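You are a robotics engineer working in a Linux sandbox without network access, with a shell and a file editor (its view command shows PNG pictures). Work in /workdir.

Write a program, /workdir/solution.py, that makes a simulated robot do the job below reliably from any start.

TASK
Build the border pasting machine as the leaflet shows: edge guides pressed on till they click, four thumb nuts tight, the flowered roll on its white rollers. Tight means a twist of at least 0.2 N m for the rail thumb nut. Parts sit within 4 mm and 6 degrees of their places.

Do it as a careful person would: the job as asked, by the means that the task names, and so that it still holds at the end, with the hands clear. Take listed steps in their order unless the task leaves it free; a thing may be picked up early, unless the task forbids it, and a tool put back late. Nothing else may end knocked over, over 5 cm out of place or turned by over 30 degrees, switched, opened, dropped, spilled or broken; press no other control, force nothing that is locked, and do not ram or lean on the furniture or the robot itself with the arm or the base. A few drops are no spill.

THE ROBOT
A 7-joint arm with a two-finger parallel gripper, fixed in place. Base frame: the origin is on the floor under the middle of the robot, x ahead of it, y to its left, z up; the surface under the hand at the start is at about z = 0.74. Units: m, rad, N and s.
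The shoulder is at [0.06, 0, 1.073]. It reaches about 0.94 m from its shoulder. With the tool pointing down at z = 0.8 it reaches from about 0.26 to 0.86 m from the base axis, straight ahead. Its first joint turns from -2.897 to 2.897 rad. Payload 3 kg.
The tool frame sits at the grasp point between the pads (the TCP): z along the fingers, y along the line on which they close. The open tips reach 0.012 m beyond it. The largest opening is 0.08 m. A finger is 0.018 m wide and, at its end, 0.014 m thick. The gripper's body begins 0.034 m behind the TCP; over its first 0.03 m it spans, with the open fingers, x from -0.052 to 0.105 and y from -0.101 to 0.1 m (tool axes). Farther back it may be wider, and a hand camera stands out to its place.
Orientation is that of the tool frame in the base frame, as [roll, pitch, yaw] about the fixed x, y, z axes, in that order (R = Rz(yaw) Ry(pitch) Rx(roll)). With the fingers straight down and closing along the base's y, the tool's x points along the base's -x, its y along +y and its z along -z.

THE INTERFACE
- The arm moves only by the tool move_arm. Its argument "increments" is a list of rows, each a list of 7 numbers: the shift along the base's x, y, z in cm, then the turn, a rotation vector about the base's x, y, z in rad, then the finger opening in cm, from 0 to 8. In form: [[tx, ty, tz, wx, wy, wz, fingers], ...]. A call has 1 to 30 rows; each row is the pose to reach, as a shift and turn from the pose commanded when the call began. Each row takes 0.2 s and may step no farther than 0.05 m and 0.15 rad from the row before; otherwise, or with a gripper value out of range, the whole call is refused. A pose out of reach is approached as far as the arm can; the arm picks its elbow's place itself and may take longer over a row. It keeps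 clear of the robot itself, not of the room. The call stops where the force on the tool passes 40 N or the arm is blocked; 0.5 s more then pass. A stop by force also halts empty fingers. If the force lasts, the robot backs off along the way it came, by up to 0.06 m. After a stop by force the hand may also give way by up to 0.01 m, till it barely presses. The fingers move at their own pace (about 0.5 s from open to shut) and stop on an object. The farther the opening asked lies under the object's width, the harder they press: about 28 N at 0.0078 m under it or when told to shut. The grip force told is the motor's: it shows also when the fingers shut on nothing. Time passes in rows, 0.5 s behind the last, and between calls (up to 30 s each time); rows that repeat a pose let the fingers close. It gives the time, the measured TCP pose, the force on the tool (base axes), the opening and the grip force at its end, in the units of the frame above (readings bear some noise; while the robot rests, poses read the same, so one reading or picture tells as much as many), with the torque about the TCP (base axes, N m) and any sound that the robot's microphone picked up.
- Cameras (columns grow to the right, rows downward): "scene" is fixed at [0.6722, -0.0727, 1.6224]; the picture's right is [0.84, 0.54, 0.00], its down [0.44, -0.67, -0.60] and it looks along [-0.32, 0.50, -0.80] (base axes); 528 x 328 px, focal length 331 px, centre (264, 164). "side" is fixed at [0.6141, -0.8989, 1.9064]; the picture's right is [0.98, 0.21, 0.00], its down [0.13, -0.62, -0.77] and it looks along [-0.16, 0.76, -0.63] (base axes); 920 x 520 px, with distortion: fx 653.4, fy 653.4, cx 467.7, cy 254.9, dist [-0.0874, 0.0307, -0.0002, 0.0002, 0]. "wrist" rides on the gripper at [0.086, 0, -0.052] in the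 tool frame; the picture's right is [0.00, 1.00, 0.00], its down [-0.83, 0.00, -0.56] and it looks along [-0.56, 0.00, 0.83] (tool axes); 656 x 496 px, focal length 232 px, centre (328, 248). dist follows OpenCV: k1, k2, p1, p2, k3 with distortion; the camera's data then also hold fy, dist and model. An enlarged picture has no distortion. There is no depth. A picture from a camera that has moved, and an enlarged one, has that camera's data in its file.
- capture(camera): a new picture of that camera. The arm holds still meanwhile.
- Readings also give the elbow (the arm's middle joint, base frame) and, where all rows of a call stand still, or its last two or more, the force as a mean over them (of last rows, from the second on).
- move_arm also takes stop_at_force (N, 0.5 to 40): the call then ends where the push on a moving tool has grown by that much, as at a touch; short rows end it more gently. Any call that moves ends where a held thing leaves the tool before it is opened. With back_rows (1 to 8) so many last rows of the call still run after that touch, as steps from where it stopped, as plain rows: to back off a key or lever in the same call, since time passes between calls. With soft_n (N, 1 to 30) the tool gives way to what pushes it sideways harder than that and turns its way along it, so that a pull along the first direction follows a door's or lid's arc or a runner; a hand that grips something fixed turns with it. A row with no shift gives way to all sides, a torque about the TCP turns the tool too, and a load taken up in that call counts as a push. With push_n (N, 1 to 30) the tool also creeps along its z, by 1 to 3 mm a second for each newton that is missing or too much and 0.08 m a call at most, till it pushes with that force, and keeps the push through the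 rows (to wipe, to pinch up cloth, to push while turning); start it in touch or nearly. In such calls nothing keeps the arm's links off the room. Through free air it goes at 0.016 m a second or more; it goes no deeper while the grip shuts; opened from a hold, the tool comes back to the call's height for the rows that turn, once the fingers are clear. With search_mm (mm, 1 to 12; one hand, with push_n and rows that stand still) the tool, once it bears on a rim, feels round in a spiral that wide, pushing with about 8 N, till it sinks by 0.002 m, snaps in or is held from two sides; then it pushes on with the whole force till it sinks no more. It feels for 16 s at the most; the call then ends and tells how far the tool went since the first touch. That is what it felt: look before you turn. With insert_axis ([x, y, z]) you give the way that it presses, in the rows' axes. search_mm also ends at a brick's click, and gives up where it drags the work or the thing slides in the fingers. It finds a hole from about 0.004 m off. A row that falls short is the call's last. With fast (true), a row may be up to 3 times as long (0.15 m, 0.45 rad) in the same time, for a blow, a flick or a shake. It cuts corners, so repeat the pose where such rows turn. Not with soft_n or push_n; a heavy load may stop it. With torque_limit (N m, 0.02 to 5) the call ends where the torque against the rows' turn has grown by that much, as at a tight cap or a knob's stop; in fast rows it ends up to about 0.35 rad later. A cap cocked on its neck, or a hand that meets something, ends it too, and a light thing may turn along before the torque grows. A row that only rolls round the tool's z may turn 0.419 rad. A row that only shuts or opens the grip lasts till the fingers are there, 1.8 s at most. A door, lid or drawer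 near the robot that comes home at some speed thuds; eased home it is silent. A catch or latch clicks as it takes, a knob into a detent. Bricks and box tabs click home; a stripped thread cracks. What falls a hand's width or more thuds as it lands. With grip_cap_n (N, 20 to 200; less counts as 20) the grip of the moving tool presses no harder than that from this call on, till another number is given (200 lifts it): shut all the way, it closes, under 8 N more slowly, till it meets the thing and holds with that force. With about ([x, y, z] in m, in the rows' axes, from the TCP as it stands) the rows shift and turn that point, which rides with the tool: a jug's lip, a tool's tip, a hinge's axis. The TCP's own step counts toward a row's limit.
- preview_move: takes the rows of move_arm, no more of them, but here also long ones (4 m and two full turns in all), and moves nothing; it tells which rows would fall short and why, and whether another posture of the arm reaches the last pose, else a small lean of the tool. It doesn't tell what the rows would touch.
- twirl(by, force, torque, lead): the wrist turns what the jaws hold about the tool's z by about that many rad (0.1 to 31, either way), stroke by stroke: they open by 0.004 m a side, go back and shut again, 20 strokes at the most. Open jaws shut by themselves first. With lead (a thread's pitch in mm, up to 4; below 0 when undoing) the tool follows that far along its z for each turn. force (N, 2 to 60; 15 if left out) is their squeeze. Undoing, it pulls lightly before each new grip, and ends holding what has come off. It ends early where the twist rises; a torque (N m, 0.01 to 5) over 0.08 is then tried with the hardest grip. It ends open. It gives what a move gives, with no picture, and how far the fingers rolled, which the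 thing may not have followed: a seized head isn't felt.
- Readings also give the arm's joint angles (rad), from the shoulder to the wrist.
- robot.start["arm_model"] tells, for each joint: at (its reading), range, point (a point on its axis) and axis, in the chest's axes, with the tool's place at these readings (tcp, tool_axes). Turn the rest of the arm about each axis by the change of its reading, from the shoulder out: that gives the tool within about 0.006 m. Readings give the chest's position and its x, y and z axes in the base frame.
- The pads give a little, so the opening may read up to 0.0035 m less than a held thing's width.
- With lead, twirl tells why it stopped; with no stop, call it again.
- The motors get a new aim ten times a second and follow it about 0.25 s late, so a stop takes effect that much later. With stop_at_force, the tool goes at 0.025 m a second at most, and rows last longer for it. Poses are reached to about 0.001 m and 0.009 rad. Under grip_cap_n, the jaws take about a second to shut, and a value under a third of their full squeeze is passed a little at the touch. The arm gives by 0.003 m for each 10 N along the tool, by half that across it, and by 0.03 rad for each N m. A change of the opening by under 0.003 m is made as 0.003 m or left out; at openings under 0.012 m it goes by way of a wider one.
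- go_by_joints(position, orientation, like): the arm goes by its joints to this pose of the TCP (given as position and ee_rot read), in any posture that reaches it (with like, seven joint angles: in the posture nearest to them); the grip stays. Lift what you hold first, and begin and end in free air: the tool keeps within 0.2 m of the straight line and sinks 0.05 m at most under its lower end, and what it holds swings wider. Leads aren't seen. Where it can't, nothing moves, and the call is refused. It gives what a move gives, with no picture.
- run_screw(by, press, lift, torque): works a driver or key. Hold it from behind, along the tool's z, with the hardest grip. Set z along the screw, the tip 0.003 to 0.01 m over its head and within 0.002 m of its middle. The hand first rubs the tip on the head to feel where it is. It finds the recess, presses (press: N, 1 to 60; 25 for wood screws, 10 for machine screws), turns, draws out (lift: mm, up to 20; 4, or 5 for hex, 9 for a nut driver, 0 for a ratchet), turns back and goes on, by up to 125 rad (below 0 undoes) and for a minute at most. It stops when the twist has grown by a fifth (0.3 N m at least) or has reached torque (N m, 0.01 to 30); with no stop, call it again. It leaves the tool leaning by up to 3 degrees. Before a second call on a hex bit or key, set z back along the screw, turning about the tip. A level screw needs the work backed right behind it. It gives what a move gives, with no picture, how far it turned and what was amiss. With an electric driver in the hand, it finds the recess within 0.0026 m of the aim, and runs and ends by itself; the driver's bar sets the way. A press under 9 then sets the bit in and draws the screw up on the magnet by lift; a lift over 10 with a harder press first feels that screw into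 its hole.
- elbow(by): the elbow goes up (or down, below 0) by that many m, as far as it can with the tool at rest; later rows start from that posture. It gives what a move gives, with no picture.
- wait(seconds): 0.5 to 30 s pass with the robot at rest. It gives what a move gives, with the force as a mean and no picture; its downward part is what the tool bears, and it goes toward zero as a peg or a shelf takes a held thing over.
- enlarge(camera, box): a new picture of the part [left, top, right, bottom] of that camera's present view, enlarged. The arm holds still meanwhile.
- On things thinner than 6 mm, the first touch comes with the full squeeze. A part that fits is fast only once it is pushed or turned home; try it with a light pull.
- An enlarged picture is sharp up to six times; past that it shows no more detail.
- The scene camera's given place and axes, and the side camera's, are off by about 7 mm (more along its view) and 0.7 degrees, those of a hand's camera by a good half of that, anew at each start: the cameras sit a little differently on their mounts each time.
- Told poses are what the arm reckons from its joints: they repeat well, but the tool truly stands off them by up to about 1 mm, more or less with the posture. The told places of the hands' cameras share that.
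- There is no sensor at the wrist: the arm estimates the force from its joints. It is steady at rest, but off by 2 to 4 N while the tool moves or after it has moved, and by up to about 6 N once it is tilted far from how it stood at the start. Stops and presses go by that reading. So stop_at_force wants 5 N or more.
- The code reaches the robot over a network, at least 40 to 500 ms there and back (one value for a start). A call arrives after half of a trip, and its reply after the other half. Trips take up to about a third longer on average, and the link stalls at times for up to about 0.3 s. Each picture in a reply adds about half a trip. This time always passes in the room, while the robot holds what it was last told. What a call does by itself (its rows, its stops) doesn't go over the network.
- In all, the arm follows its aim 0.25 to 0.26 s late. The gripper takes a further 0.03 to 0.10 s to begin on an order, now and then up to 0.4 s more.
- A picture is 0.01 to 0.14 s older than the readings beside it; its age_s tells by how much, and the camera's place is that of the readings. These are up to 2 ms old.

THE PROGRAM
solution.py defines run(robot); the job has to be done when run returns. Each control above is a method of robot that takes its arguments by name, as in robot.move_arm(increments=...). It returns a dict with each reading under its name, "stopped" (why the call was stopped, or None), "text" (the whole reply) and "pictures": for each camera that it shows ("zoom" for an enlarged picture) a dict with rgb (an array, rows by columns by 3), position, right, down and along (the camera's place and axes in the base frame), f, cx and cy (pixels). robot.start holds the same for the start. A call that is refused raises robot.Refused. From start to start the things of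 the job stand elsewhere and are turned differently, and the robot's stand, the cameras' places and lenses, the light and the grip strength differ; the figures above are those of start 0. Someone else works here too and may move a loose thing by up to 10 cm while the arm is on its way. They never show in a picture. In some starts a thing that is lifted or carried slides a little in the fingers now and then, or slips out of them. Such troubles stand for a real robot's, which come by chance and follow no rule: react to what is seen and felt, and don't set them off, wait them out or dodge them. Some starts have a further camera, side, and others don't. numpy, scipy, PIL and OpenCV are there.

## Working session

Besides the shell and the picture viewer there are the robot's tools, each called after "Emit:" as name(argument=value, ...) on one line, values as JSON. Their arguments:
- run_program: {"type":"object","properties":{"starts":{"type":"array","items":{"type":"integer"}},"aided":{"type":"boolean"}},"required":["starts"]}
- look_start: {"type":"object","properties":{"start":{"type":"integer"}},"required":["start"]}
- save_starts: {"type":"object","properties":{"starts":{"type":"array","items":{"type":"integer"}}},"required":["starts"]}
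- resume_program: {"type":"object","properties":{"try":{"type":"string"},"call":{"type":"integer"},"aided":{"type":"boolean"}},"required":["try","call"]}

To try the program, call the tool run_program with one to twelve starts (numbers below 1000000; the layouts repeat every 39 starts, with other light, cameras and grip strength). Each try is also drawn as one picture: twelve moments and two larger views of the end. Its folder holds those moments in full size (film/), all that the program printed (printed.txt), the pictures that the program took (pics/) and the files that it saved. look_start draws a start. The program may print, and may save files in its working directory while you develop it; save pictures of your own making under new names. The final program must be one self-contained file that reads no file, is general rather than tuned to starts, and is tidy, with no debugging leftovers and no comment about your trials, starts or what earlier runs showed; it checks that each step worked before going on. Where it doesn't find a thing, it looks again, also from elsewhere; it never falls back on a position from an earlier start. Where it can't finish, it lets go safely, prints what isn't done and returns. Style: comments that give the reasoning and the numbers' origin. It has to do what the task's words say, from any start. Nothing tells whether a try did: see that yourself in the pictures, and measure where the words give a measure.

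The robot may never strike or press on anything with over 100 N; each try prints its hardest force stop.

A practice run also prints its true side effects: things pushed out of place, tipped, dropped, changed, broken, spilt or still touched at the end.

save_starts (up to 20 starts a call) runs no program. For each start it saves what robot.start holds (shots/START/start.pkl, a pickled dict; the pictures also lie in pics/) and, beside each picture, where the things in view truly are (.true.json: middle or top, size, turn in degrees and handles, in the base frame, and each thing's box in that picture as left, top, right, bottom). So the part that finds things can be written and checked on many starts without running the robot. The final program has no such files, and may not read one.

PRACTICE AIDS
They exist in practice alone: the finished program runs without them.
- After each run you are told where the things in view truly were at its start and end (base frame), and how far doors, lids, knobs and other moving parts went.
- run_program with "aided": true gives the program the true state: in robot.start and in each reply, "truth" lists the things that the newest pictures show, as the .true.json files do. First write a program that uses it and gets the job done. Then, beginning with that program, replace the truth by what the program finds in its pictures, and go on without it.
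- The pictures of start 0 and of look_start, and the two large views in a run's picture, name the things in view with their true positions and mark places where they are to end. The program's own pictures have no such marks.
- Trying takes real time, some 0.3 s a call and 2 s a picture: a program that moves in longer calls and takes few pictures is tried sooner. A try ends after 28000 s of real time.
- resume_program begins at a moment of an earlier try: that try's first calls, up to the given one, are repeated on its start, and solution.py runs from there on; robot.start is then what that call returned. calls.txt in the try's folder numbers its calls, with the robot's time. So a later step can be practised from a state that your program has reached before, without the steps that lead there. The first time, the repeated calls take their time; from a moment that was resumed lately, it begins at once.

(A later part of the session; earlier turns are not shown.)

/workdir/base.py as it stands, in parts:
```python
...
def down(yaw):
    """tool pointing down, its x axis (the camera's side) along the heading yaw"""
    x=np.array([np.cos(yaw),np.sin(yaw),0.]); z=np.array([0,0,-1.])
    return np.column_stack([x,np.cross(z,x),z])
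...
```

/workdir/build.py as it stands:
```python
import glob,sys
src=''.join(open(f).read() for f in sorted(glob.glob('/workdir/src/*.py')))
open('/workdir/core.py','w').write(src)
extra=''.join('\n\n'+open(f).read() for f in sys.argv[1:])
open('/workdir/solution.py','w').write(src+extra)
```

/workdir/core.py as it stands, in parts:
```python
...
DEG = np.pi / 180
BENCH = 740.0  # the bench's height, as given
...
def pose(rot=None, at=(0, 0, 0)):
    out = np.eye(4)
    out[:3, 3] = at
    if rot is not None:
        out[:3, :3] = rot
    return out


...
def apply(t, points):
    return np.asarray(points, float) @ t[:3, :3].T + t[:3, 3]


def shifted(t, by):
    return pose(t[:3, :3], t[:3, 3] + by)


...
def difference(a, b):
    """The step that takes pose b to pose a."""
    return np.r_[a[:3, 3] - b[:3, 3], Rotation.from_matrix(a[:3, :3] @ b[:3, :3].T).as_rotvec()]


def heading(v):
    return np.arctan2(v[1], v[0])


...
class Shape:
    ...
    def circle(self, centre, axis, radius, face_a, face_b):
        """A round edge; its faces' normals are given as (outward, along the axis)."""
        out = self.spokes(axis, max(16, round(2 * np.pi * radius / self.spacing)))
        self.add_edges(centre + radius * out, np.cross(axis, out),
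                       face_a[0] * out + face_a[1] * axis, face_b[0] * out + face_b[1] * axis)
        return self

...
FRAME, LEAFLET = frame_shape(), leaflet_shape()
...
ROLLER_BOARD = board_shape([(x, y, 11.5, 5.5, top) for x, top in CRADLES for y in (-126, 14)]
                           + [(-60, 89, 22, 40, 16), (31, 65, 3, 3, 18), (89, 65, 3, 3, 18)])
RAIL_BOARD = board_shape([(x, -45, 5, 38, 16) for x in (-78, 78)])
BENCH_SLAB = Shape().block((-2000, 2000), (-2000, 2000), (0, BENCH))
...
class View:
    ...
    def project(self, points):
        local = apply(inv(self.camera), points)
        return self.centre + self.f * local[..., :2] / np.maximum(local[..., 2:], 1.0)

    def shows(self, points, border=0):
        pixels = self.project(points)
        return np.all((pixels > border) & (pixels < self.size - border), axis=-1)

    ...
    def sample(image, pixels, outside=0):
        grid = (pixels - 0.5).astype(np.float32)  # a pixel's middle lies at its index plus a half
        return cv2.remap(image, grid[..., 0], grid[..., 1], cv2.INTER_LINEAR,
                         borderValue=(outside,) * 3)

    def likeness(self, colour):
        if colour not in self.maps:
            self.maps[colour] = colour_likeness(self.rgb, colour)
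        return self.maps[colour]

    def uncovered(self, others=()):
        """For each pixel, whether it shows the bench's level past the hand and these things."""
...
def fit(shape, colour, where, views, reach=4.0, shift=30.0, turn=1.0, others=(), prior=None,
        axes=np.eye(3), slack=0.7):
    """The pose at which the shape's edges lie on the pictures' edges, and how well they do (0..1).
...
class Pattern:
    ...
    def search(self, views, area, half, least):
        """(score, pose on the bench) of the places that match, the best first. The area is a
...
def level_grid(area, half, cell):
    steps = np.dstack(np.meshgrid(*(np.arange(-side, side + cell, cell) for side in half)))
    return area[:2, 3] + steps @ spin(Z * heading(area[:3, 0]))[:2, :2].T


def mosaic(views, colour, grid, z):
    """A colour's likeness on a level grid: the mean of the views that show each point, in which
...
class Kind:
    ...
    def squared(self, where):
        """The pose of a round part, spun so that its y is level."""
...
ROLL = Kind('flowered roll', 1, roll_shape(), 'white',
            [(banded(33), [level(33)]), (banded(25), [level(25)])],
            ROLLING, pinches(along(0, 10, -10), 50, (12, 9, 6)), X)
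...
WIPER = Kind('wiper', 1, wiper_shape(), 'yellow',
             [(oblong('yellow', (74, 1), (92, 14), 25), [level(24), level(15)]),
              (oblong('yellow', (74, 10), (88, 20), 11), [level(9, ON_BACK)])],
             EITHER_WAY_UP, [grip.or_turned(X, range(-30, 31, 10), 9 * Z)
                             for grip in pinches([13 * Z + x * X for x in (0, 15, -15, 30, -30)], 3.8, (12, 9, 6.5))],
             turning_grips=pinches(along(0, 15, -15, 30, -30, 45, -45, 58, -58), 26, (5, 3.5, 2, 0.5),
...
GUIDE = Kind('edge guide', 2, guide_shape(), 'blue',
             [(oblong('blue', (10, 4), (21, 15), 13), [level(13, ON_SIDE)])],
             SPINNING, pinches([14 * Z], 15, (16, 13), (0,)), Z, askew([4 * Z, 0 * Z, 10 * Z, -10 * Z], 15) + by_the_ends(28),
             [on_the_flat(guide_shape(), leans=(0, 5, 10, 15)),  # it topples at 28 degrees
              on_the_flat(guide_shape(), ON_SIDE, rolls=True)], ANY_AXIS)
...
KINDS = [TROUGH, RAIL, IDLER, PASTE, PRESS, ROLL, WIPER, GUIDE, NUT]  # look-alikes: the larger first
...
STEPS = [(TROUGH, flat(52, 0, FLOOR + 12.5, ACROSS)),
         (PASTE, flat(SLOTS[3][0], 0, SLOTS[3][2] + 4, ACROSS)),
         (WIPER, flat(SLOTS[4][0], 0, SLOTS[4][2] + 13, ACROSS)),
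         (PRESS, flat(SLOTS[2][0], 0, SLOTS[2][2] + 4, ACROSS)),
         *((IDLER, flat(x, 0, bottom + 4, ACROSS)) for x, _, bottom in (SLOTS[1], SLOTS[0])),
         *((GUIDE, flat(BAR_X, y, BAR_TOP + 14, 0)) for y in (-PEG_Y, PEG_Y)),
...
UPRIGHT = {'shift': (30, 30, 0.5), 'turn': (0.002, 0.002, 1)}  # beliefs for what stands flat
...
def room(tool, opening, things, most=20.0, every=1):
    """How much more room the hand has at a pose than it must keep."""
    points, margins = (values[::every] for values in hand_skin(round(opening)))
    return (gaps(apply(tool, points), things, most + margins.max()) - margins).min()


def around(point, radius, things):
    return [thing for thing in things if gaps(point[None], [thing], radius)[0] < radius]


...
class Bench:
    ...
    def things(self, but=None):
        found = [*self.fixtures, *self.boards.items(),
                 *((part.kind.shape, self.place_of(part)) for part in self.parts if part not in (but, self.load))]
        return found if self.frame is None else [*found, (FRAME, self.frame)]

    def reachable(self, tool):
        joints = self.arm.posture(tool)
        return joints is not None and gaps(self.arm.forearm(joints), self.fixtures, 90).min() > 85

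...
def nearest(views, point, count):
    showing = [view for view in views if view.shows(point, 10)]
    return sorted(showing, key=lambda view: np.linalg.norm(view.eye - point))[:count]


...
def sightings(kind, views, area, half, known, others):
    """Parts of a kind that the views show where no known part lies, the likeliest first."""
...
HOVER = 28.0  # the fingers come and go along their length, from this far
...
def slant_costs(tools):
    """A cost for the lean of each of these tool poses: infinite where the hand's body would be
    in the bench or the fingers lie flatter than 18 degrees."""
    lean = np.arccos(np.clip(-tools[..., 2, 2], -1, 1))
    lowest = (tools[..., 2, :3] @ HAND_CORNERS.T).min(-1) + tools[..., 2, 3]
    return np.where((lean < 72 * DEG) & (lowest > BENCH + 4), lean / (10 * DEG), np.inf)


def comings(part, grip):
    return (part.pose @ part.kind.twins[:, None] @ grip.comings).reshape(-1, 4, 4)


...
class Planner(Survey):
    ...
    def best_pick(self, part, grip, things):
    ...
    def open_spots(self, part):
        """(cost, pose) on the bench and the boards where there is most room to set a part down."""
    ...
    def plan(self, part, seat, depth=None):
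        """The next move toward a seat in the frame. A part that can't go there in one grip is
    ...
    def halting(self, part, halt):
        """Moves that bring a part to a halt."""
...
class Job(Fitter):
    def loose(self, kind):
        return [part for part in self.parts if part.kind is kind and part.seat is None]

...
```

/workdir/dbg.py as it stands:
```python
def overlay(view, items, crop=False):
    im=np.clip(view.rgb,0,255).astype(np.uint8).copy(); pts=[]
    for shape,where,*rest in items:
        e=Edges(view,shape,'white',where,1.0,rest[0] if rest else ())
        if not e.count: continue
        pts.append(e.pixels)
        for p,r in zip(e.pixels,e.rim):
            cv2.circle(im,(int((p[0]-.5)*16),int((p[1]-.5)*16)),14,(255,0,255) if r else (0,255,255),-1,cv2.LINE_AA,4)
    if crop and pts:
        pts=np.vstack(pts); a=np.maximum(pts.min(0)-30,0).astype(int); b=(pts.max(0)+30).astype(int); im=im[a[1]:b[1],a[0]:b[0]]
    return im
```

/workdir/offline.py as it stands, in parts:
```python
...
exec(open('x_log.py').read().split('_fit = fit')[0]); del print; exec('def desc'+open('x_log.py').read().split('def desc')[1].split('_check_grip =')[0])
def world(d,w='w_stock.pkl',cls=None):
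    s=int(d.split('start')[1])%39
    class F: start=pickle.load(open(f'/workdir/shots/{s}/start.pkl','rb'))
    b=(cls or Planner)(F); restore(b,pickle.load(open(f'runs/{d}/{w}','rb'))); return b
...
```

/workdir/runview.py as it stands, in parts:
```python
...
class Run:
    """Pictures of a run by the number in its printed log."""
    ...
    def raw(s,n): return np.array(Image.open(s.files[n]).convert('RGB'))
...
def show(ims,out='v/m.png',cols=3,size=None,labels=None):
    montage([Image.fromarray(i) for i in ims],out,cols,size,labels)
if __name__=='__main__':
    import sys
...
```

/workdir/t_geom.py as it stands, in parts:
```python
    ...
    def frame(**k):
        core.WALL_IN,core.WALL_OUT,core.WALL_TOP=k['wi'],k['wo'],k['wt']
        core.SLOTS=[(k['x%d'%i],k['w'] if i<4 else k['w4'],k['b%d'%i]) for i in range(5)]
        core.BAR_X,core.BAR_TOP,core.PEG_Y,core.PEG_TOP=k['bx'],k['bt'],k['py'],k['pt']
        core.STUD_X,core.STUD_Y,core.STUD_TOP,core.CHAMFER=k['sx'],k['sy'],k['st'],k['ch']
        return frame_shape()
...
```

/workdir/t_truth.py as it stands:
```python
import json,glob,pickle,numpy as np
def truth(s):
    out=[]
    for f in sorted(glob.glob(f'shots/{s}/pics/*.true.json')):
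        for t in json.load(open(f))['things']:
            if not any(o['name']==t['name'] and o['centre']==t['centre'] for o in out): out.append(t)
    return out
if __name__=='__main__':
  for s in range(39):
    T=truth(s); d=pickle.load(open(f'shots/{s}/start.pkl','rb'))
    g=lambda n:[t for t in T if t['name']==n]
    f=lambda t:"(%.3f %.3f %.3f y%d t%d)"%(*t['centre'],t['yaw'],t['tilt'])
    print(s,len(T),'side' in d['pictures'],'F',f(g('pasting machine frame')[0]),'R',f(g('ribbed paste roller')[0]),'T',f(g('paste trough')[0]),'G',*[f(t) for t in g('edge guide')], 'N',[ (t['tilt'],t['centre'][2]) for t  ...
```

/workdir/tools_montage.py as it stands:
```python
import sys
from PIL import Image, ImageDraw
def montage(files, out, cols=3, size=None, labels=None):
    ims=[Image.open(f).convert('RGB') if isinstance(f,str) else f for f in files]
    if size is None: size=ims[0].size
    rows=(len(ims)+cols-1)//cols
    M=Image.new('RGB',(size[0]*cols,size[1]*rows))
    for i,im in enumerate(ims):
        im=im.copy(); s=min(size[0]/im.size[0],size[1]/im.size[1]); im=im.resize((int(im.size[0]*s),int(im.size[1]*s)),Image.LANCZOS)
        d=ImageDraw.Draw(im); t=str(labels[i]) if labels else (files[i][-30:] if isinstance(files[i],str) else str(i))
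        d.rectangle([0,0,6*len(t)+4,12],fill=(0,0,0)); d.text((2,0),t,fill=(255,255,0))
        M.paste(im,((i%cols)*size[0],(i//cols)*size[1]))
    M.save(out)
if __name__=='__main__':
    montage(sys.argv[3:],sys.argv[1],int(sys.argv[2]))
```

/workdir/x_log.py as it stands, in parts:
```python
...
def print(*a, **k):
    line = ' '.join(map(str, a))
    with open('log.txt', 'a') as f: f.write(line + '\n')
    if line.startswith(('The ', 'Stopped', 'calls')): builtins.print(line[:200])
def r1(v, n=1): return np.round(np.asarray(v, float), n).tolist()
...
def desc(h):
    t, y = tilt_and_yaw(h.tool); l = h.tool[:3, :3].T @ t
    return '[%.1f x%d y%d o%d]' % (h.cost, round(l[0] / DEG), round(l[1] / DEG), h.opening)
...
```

```bash
cd /workdir
cat > t_world.py <<'E'
from offline import *
import sys
def worlds():
    seen={}
    for d in sorted(glob.glob('runs/0[2-9][0-9]_start*')):
        if d[5:8]>='025' and glob.glob(d+'/w_stock.pkl'): seen.setdefault(int(d.split('start')[1])%39,d[5:])
    return dict(sorted(seen.items()))
def at_step(d,i):
    b=world(d,'w_stock.pkl',Job)
    for kind,seat in STEPS[:i]:
        L=b.loose(kind)
        if L: L[0].seat=seat
    return b
def show_plan(m,kind):
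    out=''
    while m:
        out+=f" g{m.grip.cost:.1f}w{m.grip.width:.0f} {desc(m.pick)}->{desc(m.put)}{'h%d'%kind.halts.index(m.halt) if m.halt else 'S'}"; m=m.onward
    return out
if __name__=='__main__':
  W=worlds()
  for s in (map(int,sys.argv[1:]) if len(sys.argv)>1 else W):
    b=at_step(W[s],6)
    for p in b.loose(GUIDE):
        t=time.time(); m=None
        for b.daring in (0,1.6):
            m=b.plan(p,STEPS[6][1])
            if m: break
        print(s,'r%d'%np.linalg.norm((p.pose[:3,3]-b.arm.points[0])[:2]),'d',b.daring,show_plan(m,GUIDE) or 'NONE','%.0fs'%(time.time()-t),flush=True)
    b.daring=0; m=next(b.halting(b.loose(ROLL)[0],ROLL.halts[0]),None); print('   roll',show_plan(m,ROLL))
E
python build.py; (python t_world.py 1 2 3 7 9 10 > a.txt &  python t_world.py 14 17 21 34 35 > b.txt; wait); cat a.txt b.txt; grep "fit recognise" runs/026_start10/log.txt | awk '{print $3,$4,$6}' | tr '\n' ';'
```

```text
1 r656 d 0  g3.4w15 [3.9 x-10 y-11 o20]->[0.4 x0 y65 o23]h0 g0.0w15 [0.0 x0 y0 o27]->[0.9 x0 y0 o23]S 1s
1 r825 d 0  g3.4w15 [3.3 x10 y-10 o20]->[0.5 x0 y65 o23]h0 g0.0w15 [0.0 x0 y0 o23]->[0.9 x0 y0 o23]S 1s
   roll  g0.7w50 [1.6 x-15 y0 o58]->[0.0 x5 y0 o58]h0
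2 r786 d 0  g2.0w15 [3.2 x0 y-22 o20]->[0.5 x0 y60 o23]h0 g0.0w15 [0.0 x0 y0 o27]->[1.0 x0 y0 o23]S 4s
2 r779 d 1.6 NONE 13s
   roll  g1.5w50 [1.6 x-10 y-8 o62]->[0.4 x0 y-8 o58]h0
3 r790 d 0  g2.0w15 [4.9 x0 y-31 o20]->[0.1 x-1 y55 o23]h0 g0.0w15 [0.4 x0 y0 o27]->[1.0 x0 y0 o23]S 4s
3 r837 d 1.6 NONE 3s
   roll 
7 r770 d 0  g1.0w15 [0.1 x0 y1 o27]->[0.0 x0 y0 o23]h1 g3.4w15 [4.5 x0 y30 o20]->[0.1 x0 y-45 o23]h0 g0.0w15 [0.0 x0 y0 o27]->[0.9 x0 y0 o23]S 2s
7 r862 d 1.6 NONE 5s
   roll  g0.7w50 [2.0 x-15 y0 o62]->[0.0 x0 y0 o58]h0
9 r500 d 0  g0.0w28 [2.0 x0 y0 o40]->[0.5 x0 y0 o36]h1 g2.0w15 [4.3 x0 y-30 o23]->[0.3 x0 y60 o23]h0 g0.0w15 [0.0 x0 y0 o27]->[0.9 x0 y0 o23]S 3s
9 r817 d 1.6 NONE 2s
   roll  g0.0w50 [0.2 x0 y0 o62]->[0.0 x0 y0 o58]h0
10 r800 d 0  g1.0w15 [3.6 x0 y-21 o27]->[0.0 x0 y55 o23]h0 g0.0w15 [0.0 x0 y0 o27]->[1.1 x0 y0 o23]S 2s
10 r818 d 0  g5.8w28 [3.1 x0 y-10 o40]->[0.0 x0 y-10 o36]h1 g2.0w15 [4.5 x0 y-30 o20]->[1.5 x0 y60 o23]h0 g0.0w15 [0.0 x0 y0 o27]->[1.1 x0 y0 o23]S 4s
   roll 
14 r760 d 0  g1.0w15 [2.8 x0 y19 o23]->[0.1 x0 y-40 o23]h0 g0.0w15 [0.0 x0 y0 o27]->[1.0 x0 y0 o23]S 2s
14 r822 d 0  g2.0w15 [4.2 x0 y-31 o23]->[0.3 x0 y60 o23]h0 g0.0w15 [0.0 x0 y0 o27]->[1.0 x0 y0 o23]S 2s
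   roll  g5.9w50 [3.2 x15 y24 o62]->[0.2 x0 y25 o58]h0
17 r770 d 0  g1.0w15 [3.6 x0 y-21 o20]->[0.4 x0 y60 o23]h0 g0.0w15 [0.0 x0 y0 o23]->[0.9 x0 y0 o23]S 1s
17 r640 d 0  g4.1w15 [1.7 x8 y3 o27]->[1.4 x0 y-30 o23]h1 g2.0w15 [5.7 x0 y40 o20]->[0.0 x0 y-35 o23]h0 g0.0w15 [0.0 x0 y0 o23]->[0.9 x0 y0 o23]S 4s
   roll  g0.0w50 [1.2 x-10 y0 o62]->[0.0 x0 y0 o58]h0
21 r827 d 0  g2.0w15 [2.5 x-10 y0 o20]->[0.0 x0 y0 o23]h1 g2.0w15 [4.9 x0 y-30 o20]->[0.0 x-1 y55 o23]h0 g0.0w15 [0.0 x0 y0 o27]->[1.0 x0 y0 o23]S 6s
21 r796 d 0  g2.0w15 [2.8 x0 y21 o27]->[0.2 x0 y20 o23]h1 g2.0w15 [5.9 x0 y40 o20]->[0.4 x-2 y-40 o23]h0 g0.0w15 [0.0 x0 y0 o27]->[1.0 x0 y0 o23]S 6s
   roll  g0.0w50 [0.2 x0 y0 o62]->[0.0 x0 y0 o58]h0
34 r812 d 0  g0.7w28 [3.1 x-1 y10 o33]->[0.5 x0 y0 o36]h1 g2.0w15 [4.5 x0 y-30 o20]->[0.3 x0 y60 o23]h0 g0.0w15 [0.0 x0 y0 o27]->[0.9 x0 y0 o23]S 4s
34 r790 d 0  g1.0w15 [0.3 x0 y-1 o27]->[0.0 x0 y0 o23]h1 g1.0w15 [3.5 x0 y-20 o20]->[0.4 x0 y60 o23]h0 g0.0w15 [0.0 x0 y0 o27]->[0.9 x0 y0 o23]S 3s
   roll  g1.5w50 [1.6 x-10 y-8 o62]->[0.3 x0 y-8 o58]h0
35 r692 d 0  g2.0w15 [2.7 x0 y-21 o23]->[0.0 x0 y55 o23]h0 g0.0w15 [0.0 x0 y0 o27]->[0.9 x0 y0 o23]S 3s
35 r816 d 0  g2.0w15 [3.1 x-10 y-9 o27]->[0.0 x0 y-10 o23]h1 g2.0w15 [6.0 x0 y40 o20]->[0.0 x-2 y-40 o23]h0 g0.0w15 [0.0 x0 y0 o27]->[0.9 x0 y0 o23]S 4s
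   roll  g0.0w50 [0.2 x0 y0 o62]->[0.0 x0 y0 o58]h0
brass pic51 q=0.75;white pic57 q=0.73;brass pic63 q=0.75;white pic69 q=0.95;brass pic75 q=0.79;brass pic81 q=0.72;white pic88 q=0.61;blue pic94 q=0.90;blue pic100 q=0.90;white pic106 q=0.90;white pic112 q=0.91;white pic118 q=0.92;black pic124 q=0.80;red pic130 q=0.91;
```

```bash
cd /workdir; cat > t_a.py <<'E'
from t_world import *
b=at_step('025_start2',6); p=[p for p in b.loose(GUIDE) if abs(p.pose[0,3]-350)<5][0]
near=around(p.pose[:3,3],300,b.things(p))
print(p.pose.round(2))
for g in GUIDE.grips+GUIDE.turning_grips:
    h=b.best_pick(p,g,near)
    if h: print(round(g.cost,1),g.width,g.tool[:3,3].round(1),desc(h))
import collections
C=collections.Counter()
for g in GUIDE.turning_grips:
    for t,c in zip(comings(p,g),slant_costs(comings(p,g))):
        o=max(13,g.width+5)
        if c<np.inf and room(t,o,near,0)>=0 and b.reachable(t):
            both=near+[(GUIDE.shape,p.pose)]
            above=t@pose(None,-HOVER*Z)
            print(g.width,g.tool[:3,3].round(1),round(c*10),[round(room(t@pose(None,-k*HOVER*Z),o,both,3),1) for k in (0,.3,.6,1)],b.reachable(above),b.reachable(shifted(above,40*Z)))
E
python t_a.py | head -40
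```

```text
[[-1.0000e-02  5.9000e-01  8.1000e-01  3.4952e+02]
 [ 1.0000e-02  8.1000e-01 -5.9000e-01  7.2385e+02]
 [-1.0000e+00  0.0000e+00 -2.0000e-02  7.5561e+02]
 [ 0.0000e+00  0.0000e+00  0.0000e+00  1.0000e+00]]
2.4 15 [-8.   0.   7.1] [3.4 x0 y19 o20]
3.4 15 [-9.9  0.   6.4] [2.1 x0 y19 o23]
1.0 15 [-8.4  0.   2.5] [2.9 x0 y9 o23]
2.0 15 [-10.3   0.    2.2] [2.4 x0 y9 o27]
1.7 15 [-8.4  0.  -1.5] [3.7 x0 y9 o27]
2.7 15 [-10.3   0.   -1.8] [2.4 x0 y9 o27]
2.4 15 [-8.4  0.   8.5] [2.9 x0 y9 o23]
3.4 15 [-10.3   0.    8.2] [2.4 x0 y9 o27]
4.1 15 [-10.3   0.  -11.8] [3.3 x10 y9 o20]
2.1 15 [  6.   0. -10.] [2.5 x0 y1 o27]
3.1 15 [  8.5   0.  -10. ] [2.4 x0 y1 o27]
4.1 15 [ 10.5   0.  -10. ] [2.5 x0 y1 o27]
2.0 15 [10.3  0.   2.2] [3.3 x0 y-9 o27]
1.7 15 [ 8.4  0.  -1.5] [2.5 x0 y-9 o27]
2.7 15 [10.3  0.  -1.8] [1.6 x0 y-9 o27]
2.1 15 [  5.9   0.  -11. ] [3.6 x0 y-9 o20]
3.1 15 [  8.4   0.  -11.5] [1.9 x0 y-9 o23]
4.1 15 [ 10.3   0.  -11.8] [1.6 x0 y-9 o27]
15 [-8.   0.   7.1] 19 [np.float64(0.9), np.float64(1.7), np.float64(3.0), np.float64(3.0)] True True
15 [-9.9  0.   6.4] 19 [np.float64(1.5), np.float64(2.1), np.float64(3.0), np.float64(3.0)] True True
15 [-8.4  0.   2.5] 9 [np.float64(1.5), np.float64(2.1), np.float64(3.0), np.float64(3.0)] True True
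15 [-10.3   0.    2.2] 9 [np.float64(1.5), np.float64(2.9), np.float64(3.0), np.float64(3.0)] True True
15 [-10.3   0.    2.2] 13 [np.float64(0.1), np.float64(2.9), np.float64(3.0), np.float64(3.0)] True True
15 [-8.4  0.  -1.5] 9 [np.float64(1.1), np.float64(2.0), np.float64(3.0), np.float64(3.0)] True True
15 [-10.3   0.   -1.8] 9 [np.float64(0.9), np.float64(2.9), np.float64(3.0), np.float64(3.0)] True True
15 [-8.4  0.   8.5] 9 [np.float64(1.5), np.float64(2.1), np.float64(3.0), np.float64(3.0)] True True
15 [-10.3   0.    8.2] 9 [np.float64(1.6), np.float64(2.9), np.float64(3.0), np.float64(3.0)] True True
15 [-10.3   0.    8.2] 13 [np.float64(0.0), np.float64(2.9), np.float64(3.0), np.float64(3.0)] True True
15 [-10.3   0.  -11.8] 13 [np.float64(0.2), np.float64(3.0), np.float64(3.0), np.float64(3.0)] True True
15 [  6.   0. -10.] 1 [np.float64(0.7), np.float64(0.6), np.float64(3.0), np.float64(3.0)] True True
15 [  8.5   0.  -10. ] 1 [np.float64(0.7), np.float64(1.8), np.float64(3.0), np.float64(3.0)] True True
15 [ 10.5   0.  -10. ] 1 [np.float64(0.6), np.float64(3.0), np.float64(3.0), np.float64(3.0)] True True
15 [ 10.5   0.  -10. ] 10 [np.float64(0.8), np.float64(3.0), np.float64(3.0), np.float64(3.0)] True True
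15 [10.3  0.   2.2] 9 [np.float64(0.5), np.float64(2.9), np.float64(3.0), np.float64(3.0)] True True
15 [ 8.4  0.  -1.5] 9 [np.float64(1.5), np.float64(2.1), np.float64(3.0), np.float64(3.0)] True True
15 [10.3  0.  -1.8] 9 [np.float64(1.5), np.float64(2.9), np.float64(3.0), np.float64(3.0)] True True
```

```bash
cd /workdir; cat > t_a.py <<'E'
from t_world import *
b=at_step('025_start2',6); p=[p for p in b.loose(GUIDE) if abs(p.pose[0,3]-350)<5][0]
S=b.open_spots(p); print([(round(c,1),w[:3,3].round().tolist()) for c,w in S[::8]])
for h in GUIDE.halts:
    t=time.time()
    for m in itertools.islice(b.halting(p,h),6):
        was=p.pose; p.pose=GUIDE.squared(m.place@h.rest); o=b.plan(p,STEPS[6][1],GUIDE.halts.index(h)); p.pose=was
        print(show_plan(m,GUIDE),m.place[:3,3].round(),round(heading(m.place[:3,0])/DEG),o is not None)
    print(time.time()-t)
E
python t_a.py | head -40
```

```text
[(np.float64(1.1), [257.0, 522.0, 740.0]), (np.float64(1.4), [310.0, 469.0, 740.0]), (np.float64(1.5), [204.0, 610.0, 748.0]), (np.float64(1.6), [363.0, 415.0, 740.0]), (np.float64(1.7), [416.0, 362.0, 740.0]), (np.float64(2.1), [134.0, 681.0, 748.0])]
0.3169698715209961
 g2.0w15 [2.4 x0 y9 o27]->[0.2 x0 y10 o23]h1 [257. 522. 740.] 0 False
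 g1.0w15 [2.9 x0 y9 o23]->[1.2 x0 y10 o23]h1 [257. 522. 740.] 0 False
 g2.7w15 [2.4 x0 y9 o27]->[0.2 x0 y10 o23]h1 [257. 522. 740.] 0 False
 g2.0w15 [3.3 x0 y-9 o27]->[0.2 x0 y-10 o23]h1 [257. 522. 740.] 45 False
 g2.1w15 [2.5 x0 y1 o27]->[1.9 x0 y0 o23]h1 [310. 469. 740.] 90 False
 g4.1w15 [1.6 x0 y-9 o27]->[0.1 x0 y-10 o23]h1 [257. 522. 740.] 90 False
6.148685693740845
```

```bash
cd /workdir; cat > t_why.py <<'E'
from t_world import *
import collections
def why(b,part,grips):
    things=around(part.pose[:3,3],300,b.things(part)); names={id(k.shape):k.name for k in KINDS}; names.update({id(LEAFLET):'leaflet',id(FRAME):'frame',id(BENCH_SLAB):'bench',id(ROLLER_BOARD):'rboard',id(RAIL_BOARD):'lboard'})
    C=collections.Counter(); best=[]
    for g in grips:
        tools=comings(part,g); cs=slant_costs(tools)
        for t,c in zip(tools,cs):
            if c==np.inf: continue
            o=max(13,g.width+5)
            rs={names.get(id(s),'cloth'):room(t,o,[(s,w)],5) for s,w in things}
            if rs['bench']<-1.6: continue
            r=b.reachable(t) and b.reachable(shifted(t@pose(None,-HOVER*Z),40*Z))
            k=min(rs,key=rs.get)
            if r: C[k if rs[k]<0 else 'free']+=1; best.append((round(float(rs[k]),1),k,g.width,round(c*10)))
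    print('   ',dict(C),sorted(best)[::-1][:4])
if __name__=='__main__':
  W=worlds()
  for s in (3,10):
    b=at_step(W[s],6); p=b.loose(ROLL)[0]; print(s); why(b,p,ROLL.grips)
E
python t_why.py; python - <<'E'
from t_world import *
R=Run('026_start10'); ns=sorted(R.files); print(ns[:16])
b=world('026_start10','w_stock.pkl',Job)
V=[R(n) for n in ns[:9]]; P=np.array([294,542,764.]); near=nearest(V,P,3)
ims=[]
for v in near:
    c=v.project(P).astype(int); x,y=np.clip(c-90,0,[476,316]); im=np.clip(v.rgb[y:y+180,x:x+180],0,255).astype(np.uint8); ims.append(im); ims.append(np.uint8(np.dstack([v.likeness('yellow')[y:y+180,x:x+180]*255]*3)))
    print(v.sample(v.rgb,v.project(P+[0,0,12])[None,None]).round())
show(ims,cols=6,size=(270,270))
E
```

```text
3
    {'rboard': 156, 'free': 222} [(5.0, 'bench', 50, 26), (5.0, 'bench', 50, 26), (5.0, 'bench', 50, 26), (5.0, 'bench', 50, 26)]
10
    {'rboard': 359, 'free': 520} [(5.0, 'rboard', 50, 19), (5.0, 'rboard', 50, 19), (5.0, 'rboard', 50, 19), (5.0, 'rboard', 50, 19)]
[3, 6, 9, 12, 15, 18, 21, 24, 27, 30, 33, 36, 39, 43, 45, 48]
[[[214. 197.  67.]]]
[[[218. 191.  65.]]]
[[[222. 195.  61.]]]
```

View /workdir/v/m.png

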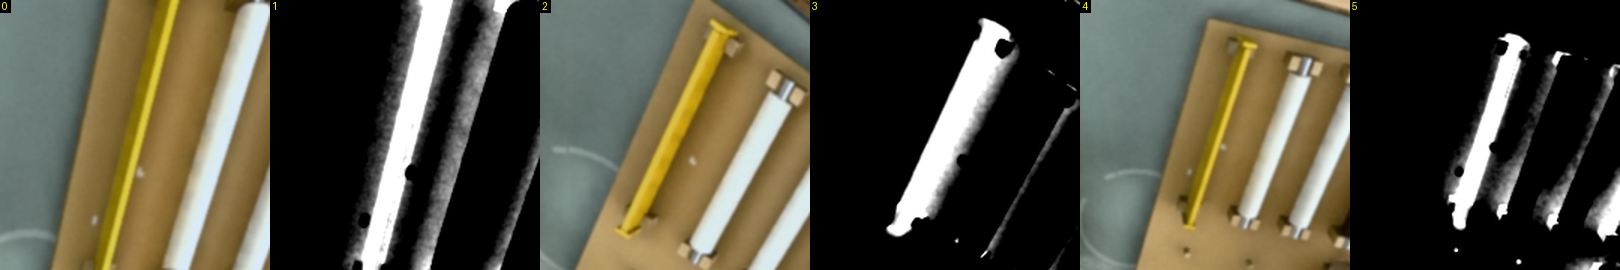

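```bash
cd /workdir; cat > t_a.py <<'E'
from t_world import *
R=Run('026_start10'); ns=sorted(R.files)
b=world('026_start10','w_stock.pkl',Job)
V=[R(n) for n in ns[:13]]
scr=[b.fixtures[1],(FRAME,b.frame)]
for v in V: v.uncovered(scr)
print([(p.kind.name[:6],p.pose[:3,3].round().tolist()) for p in b.parts if p.kind.colour in('white','black','red')])
for pat,_ in WIPER.sights: print([(round(float(s),2),w[:2,3].round().tolist()) for s,w in pat.search(V,b.top[0],b.top[1]+10,0.15)][:5])
known=[]
for kind in KINDS[:7]:
    f=sightings(kind,V,b.top[0],b.top[1]+10,known,scr); known+=f[:kind.count]
    print(kind.name,[(round(p.score,2),p.pose[:3,3].round().tolist()) for p in f])
E
python t_a.py
```

```text
[('trough', [832.0, 310.0, 762.0]), ('rail', [718.0, 524.0, 752.0]), ('rail', [693.0, 237.0, 760.0]), ('white ', [259.0, 574.0, 763.0]), ('white ', [225.0, 606.0, 763.0]), ('paste ', [148.0, 678.0, 777.0]), ('press ', [190.0, 639.0, 764.0]), ('flower', [274.0, 758.0, 775.0])]
[(0.94, [469.0, 1116.0]), (0.94, [477.0, 1108.0]), (0.94, [500.0, 1082.0]), (0.94, [545.0, 1037.0]), (0.93, [534.0, 1048.0])]
[(0.65, [291.0, 541.0]), (0.58, [130.0, 1154.0]), (0.58, [107.0, 1132.0]), (0.54, [219.0, 1240.0]), (0.52, [246.0, 1264.0])]
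trough [(np.float64(1.76), [831.0, 310.0, 762.0]), (np.float64(0.97), [-69.0, 816.0, 758.0]), (np.float64(0.85), [235.0, 1137.0, 756.0]), (np.float64(0.69), [1033.0, 335.0, 751.0])]
rail [(np.float64(1.73), [719.0, 523.0, 748.0]), (np.float64(1.69), [694.0, 237.0, 760.0]), (np.float64(1.5), [592.0, 629.0, 752.0]), (np.float64(1.49), [702.0, 535.0, 753.0]), (np.float64(1.44), [614.0, 613.0, 749.0])]
white roller [(np.float64(1.71), [260.0, 574.0, 763.0]), (np.float64(1.7), [226.0, 606.0, 764.0]), (np.float64(1.46), [627.0, 243.0, 760.0]), (np.float64(1.35), [615.0, 609.0, 752.0]), (np.float64(1.29), [541.0, 671.0, 753.0])]
paste roller [(np.float64(1.8), [148.0, 678.0, 777.0])]
press roller [(np.float64(1.26), [191.0, 639.0, 764.0]), (np.float64(0.99), [499.0, 1045.0, 763.0]), (np.float64(0.94), [417.0, 1141.0, 754.0]), (np.float64(0.92), [330.0, 1224.0, 757.0])]
flowered roll [(np.float64(1.59), [275.0, 758.0, 775.0]), (np.float64(0.99), [1162.0, 450.0, 769.0]), (np.float64(0.89), [1050.0, 346.0, 765.0]), (np.float64(0.86), [-31.0, 956.0, 763.0])]
wiper [(np.float64(1.48), [465.0, 1114.0, 758.0]), (np.float64(1.46), [371.0, 1206.0, 759.0]), (np.float64(1.43), [544.0, 1037.0, 756.0]), (np.float64(1.28), [619.0, 962.0, 756.0])]
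```

```bash
cd /workdir; cat > t_a.py <<'E'
from t_world import *
R=Run('026_start10'); ns=sorted(R.files)
b=world('026_start10','w_stock.pkl',Job)
V=[R(n) for n in ns[:13]]
for v in V: v.uncovered([b.fixtures[1],(FRAME,b.frame)])
grid=level_grid(pose(None,b.frame[:3,3]),(900,900),3); pts=np.dstack([grid,np.full(grid.shape[:2],BENCH)])
tot=0;W=1e-4
for v in V:
    px=v.project(pts); w=v.sample(v.uncovered(),px)*(400/np.linalg.norm(pts-v.eye,axis=2))**3; tot=tot+w[...,None]*v.sample(v.rgb,px); W=W+w
im=np.clip(tot/W[...,None],0,255).astype(np.uint8); m=np.uint8(np.dstack([mosaic(V,'bench',grid,BENCH)*255]*3))
c=apply(b.top[0],[(sx*b.top[1][0],sy*b.top[1][1],0) for sx,sy in [(1,1),(1,-1),(-1,-1),(-1,1)]])
for i in (im,m): cv2.polylines(i,[np.int32((c[:,:2]-grid[0,0])/3)],True,(255,0,255))
show([im[::-1],m[::-1],R.raw(88)],cols=3,size=(520,520))
E
python t_a.py
```

```text
(no output)
```

View /workdir/v/m.png

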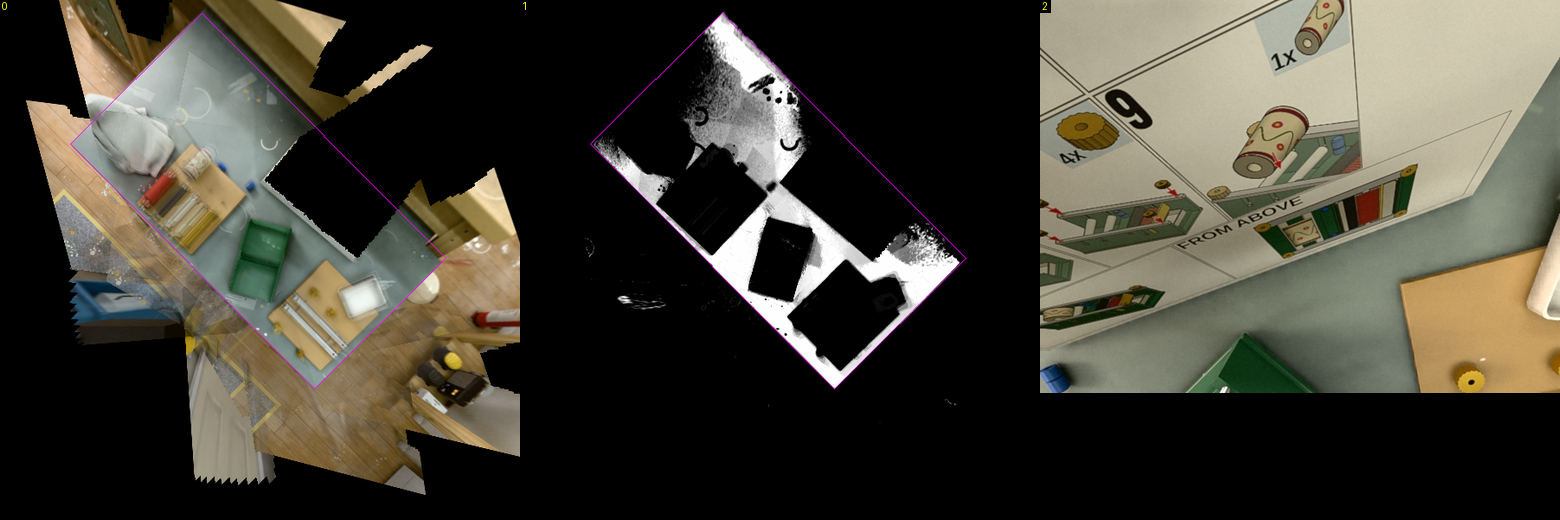

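```bash
cd /workdir; cat > t_a.py <<'E'
from t_world import *
W=worlds(); ims=[]; lab=[]
for s in (10,3,14,34):
    R=Run(W[s]); ns=sorted(R.files); b=world(W[s],'w_stock.pkl',Job); V=[R(n) for n in ns[:13]]
    w=b.fixtures[1][1]; w2,q=fit(LEAFLET,'white',w,V,20,**UPRIGHT); w3,q3=fit(LEAFLET,'white',w2,V,8,**UPRIGHT)
    print(s,round(q,2),r1(difference(w2,w)[:3]@w[:3,:3]),round(q3,2),r1(difference(w3,w)[:3]@w[:3,:3]),r1(difference(w3,w)[3:]/DEG))
    v=max(V,key=lambda v:v.shows(apply(w,LEAFLET.edges[:,0])).sum()); im=np.clip(v.rgb,0,255).astype(np.uint8)
    for ww,col in ((w,(255,0,255)),(w3,(0,0,255))):
        for p in v.project(apply(ww,LEAFLET.edges[:,0]))[::2]:
            if abs(p).max()<3000: cv2.circle(im,(int(p[0]),int(p[1])),1,col,-1)
    ims.append(im); lab.append(s)
show(ims,cols=2,size=(656,496),labels=lab)
E
python t_a.py
```

```text
10 0.79 [-3.1, -3.5, 3.0] 0.81 [-3.2, -4.7, 5.0] [-0.1, -0.2, -0.1]
3 0.82 [1.4, -2.3, 3.5] 0.82 [0.8, -3.6, 5.6] [-0.0, -0.1, -0.1]
14 0.8 [2.0, 3.8, 2.5] 0.83 [1.7, 2.9, 3.7] [-0.2, -0.3, -0.4]
34 0.8 [0.4, 2.0, 3.1] 0.82 [0.3, 0.8, 4.8] [-0.1, 0.0, -0.0]
```

View /workdir/v/m.png

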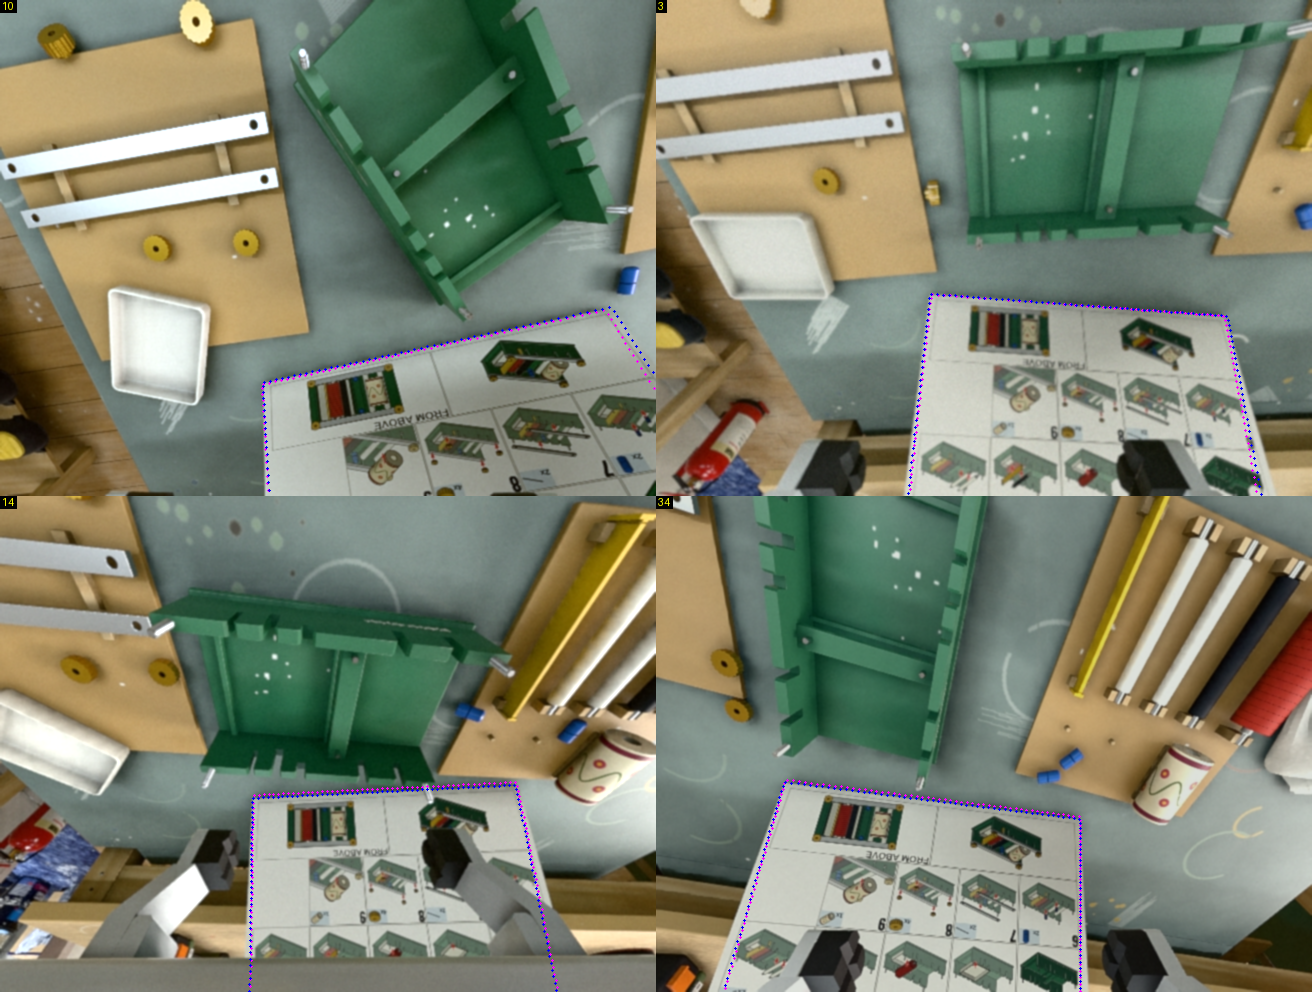

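```bash
cd /workdir; grep -n "grip pic\|wiper" runs/025_start6/log.txt | sed -n 5,24p | cut -c1-130; python runview.py 025_start6 220 224 254 297 421 425 460 462 && cp v/m.png v/m1.png
```

```text
39:== step 2 wiper from call 200
40:wiper g1.0 [0.2 x0 y0 o15] [0.1 x0 y0 o13] seat daring 0.0 call 200 0s at [249.0, 556.0, 764.0]
43:   grip pic212 q=0.82 d=[-0.1, 0.0, 0.6] r=[0.5, -0.4, 0.0] w=3.0
46:   grip pic220 q=0.81 d=[1.1, -0.5, -7.3] r=[-0.7, -0.1, -0.0] w=3.0
47:wiper: the wiper has slid too far in the fingers
48:wiper g0.0 [0.0 x0 y0 o0] [0.0 x-20 y0 o13] halt0 daring 0.0 call 221 0s at [249.0, 556.0, 764.0]
49:   grip pic224 q=0.89 d=[-0.6, 0.3, 4.7] r=[0.1, 0.9, -0.0] w=3.0
52:   grip pic232 q=0.82 d=[0.1, -0.0, -0.7] r=[0.3, 0.5, -0.1] w=3.0
55:wiper g1.0 [0.1 x0 y0 o15] [0.1 x0 y0 o13] seat daring 0.0 call 242 0s at [451.0, 379.0, 799.0]
58:   grip pic254 q=0.85 d=[0.8, -0.4, -6.3] r=[-0.7, -0.9, 0.1] w=3.0
61:   grip pic262 q=0.82 d=[-0.2, 0.2, 1.8] r=[-0.1, 0.1, -0.0] w=3.0
62:wiper: the wiper has slid too far in the fingers
63:wiper g0.0 [0.0 x0 y1 o0] [0.0 x-20 y1 o13] halt0 daring 0.0 call 263 0s at [451.0, 379.0, 800.0]
64:   grip pic266 q=0.87 d=[-0.4, 0.0, 3.5] r=[0.4, 0.5, -0.0] w=3.0
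67:   grip pic274 q=0.84 d=[0.5, -0.1, -4.2] r=[-0.1, -0.4, -0.1] w=3.0
71:wiper g1.0 [0.1 x0 y0 o15] [0.1 x0 y0 o13] seat daring 0.0 call 285 0s at [453.0, 378.0, 799.0]
74:   grip pic297 q=0.85 d=[-1.6, -0.3, -8.2] r=[-0.2, -10.2, 0.5] w=3.0
77:   grip pic305 q=0.88 d=[0.7, 0.5, 6.8] r=[-0.2, 2.7, -0.4] w=3.0
86:   grip pic328 q=0.81 d=[-0.8, -0.1, -0.0] r=[-0.0, 0.8, -0.1] w=18.8
89:   grip pic336 q=0.72 d=[0.1, -0.0, -0.1] r=[0.0, 0.1, 0.0] w=18.8Traceback (most recent call last):
  File "/workdir/runview.py", line 24, in <module>
    R=Run(sys.argv[1]); ns=[int(a) for a in sys.argv[2:]]; show([R.raw(n) for n in ns],cols=min(4,len(ns)),size=(492,372),labels=ns)
                                                                 ~~~~~^^^
  File "/workdir/runview.py", line 18, in raw
    def raw(s,n): return np.array(Image.open(s.files[n]).convert('RGB'))
                                             ~~~~~~~^^^
KeyError: 462
```

View /workdir/v/m.png

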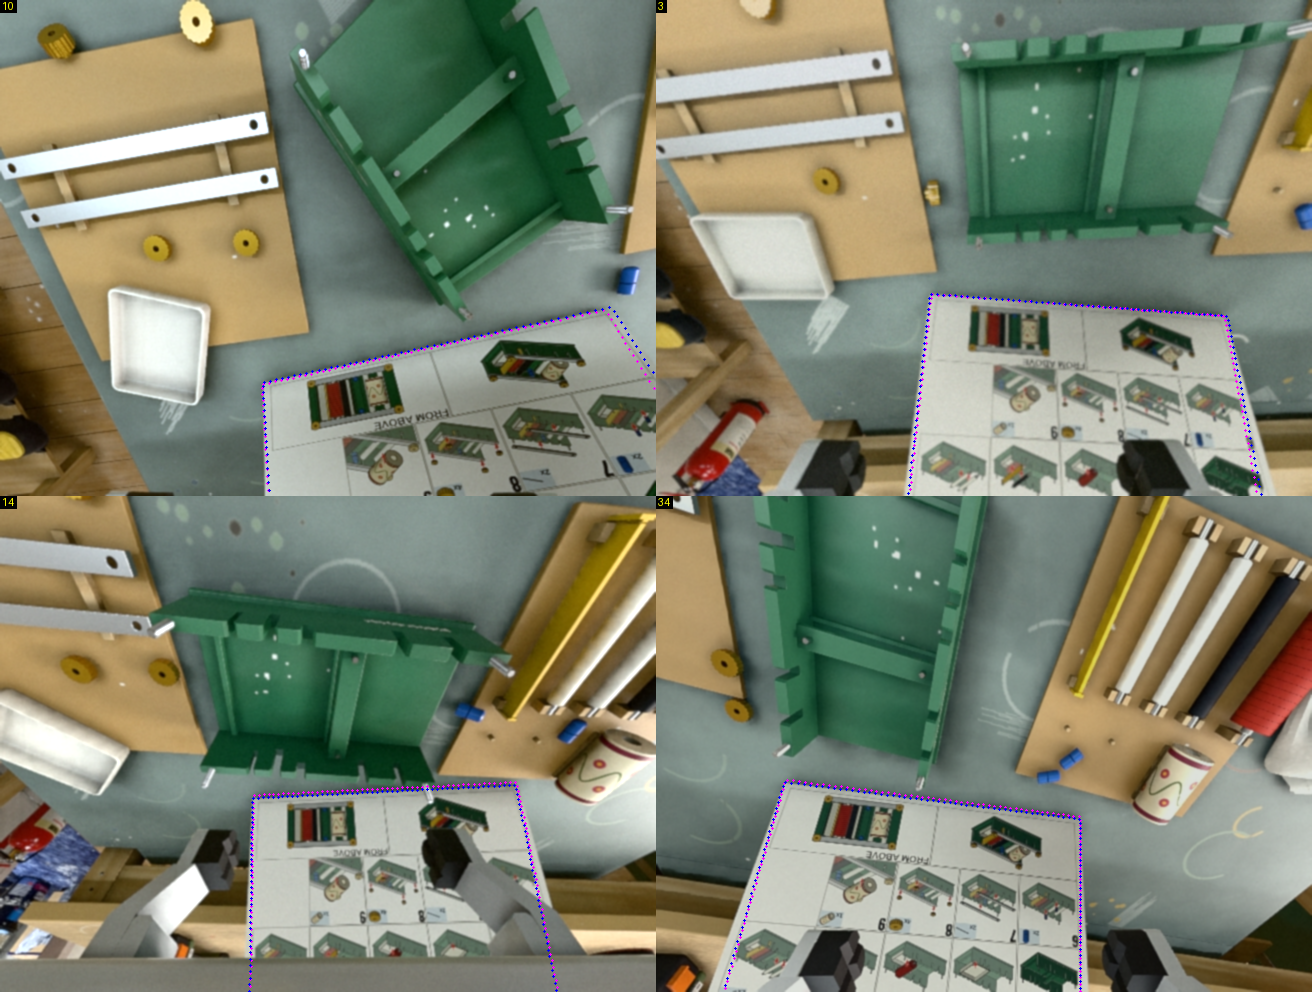

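```bash
cd /workdir; python - <<'E'
from runview import *
R=Run('025_start6'); R4=Run('025_start4')
ims=[R.raw(n) for n in (212,220,254,297,421,425,460)]+[R4.raw(142)]
show(ims,cols=4,size=(400,302),labels=[212,220,254,297,421,425,460,'s4 142'])
E
```

```text
(no output)
```

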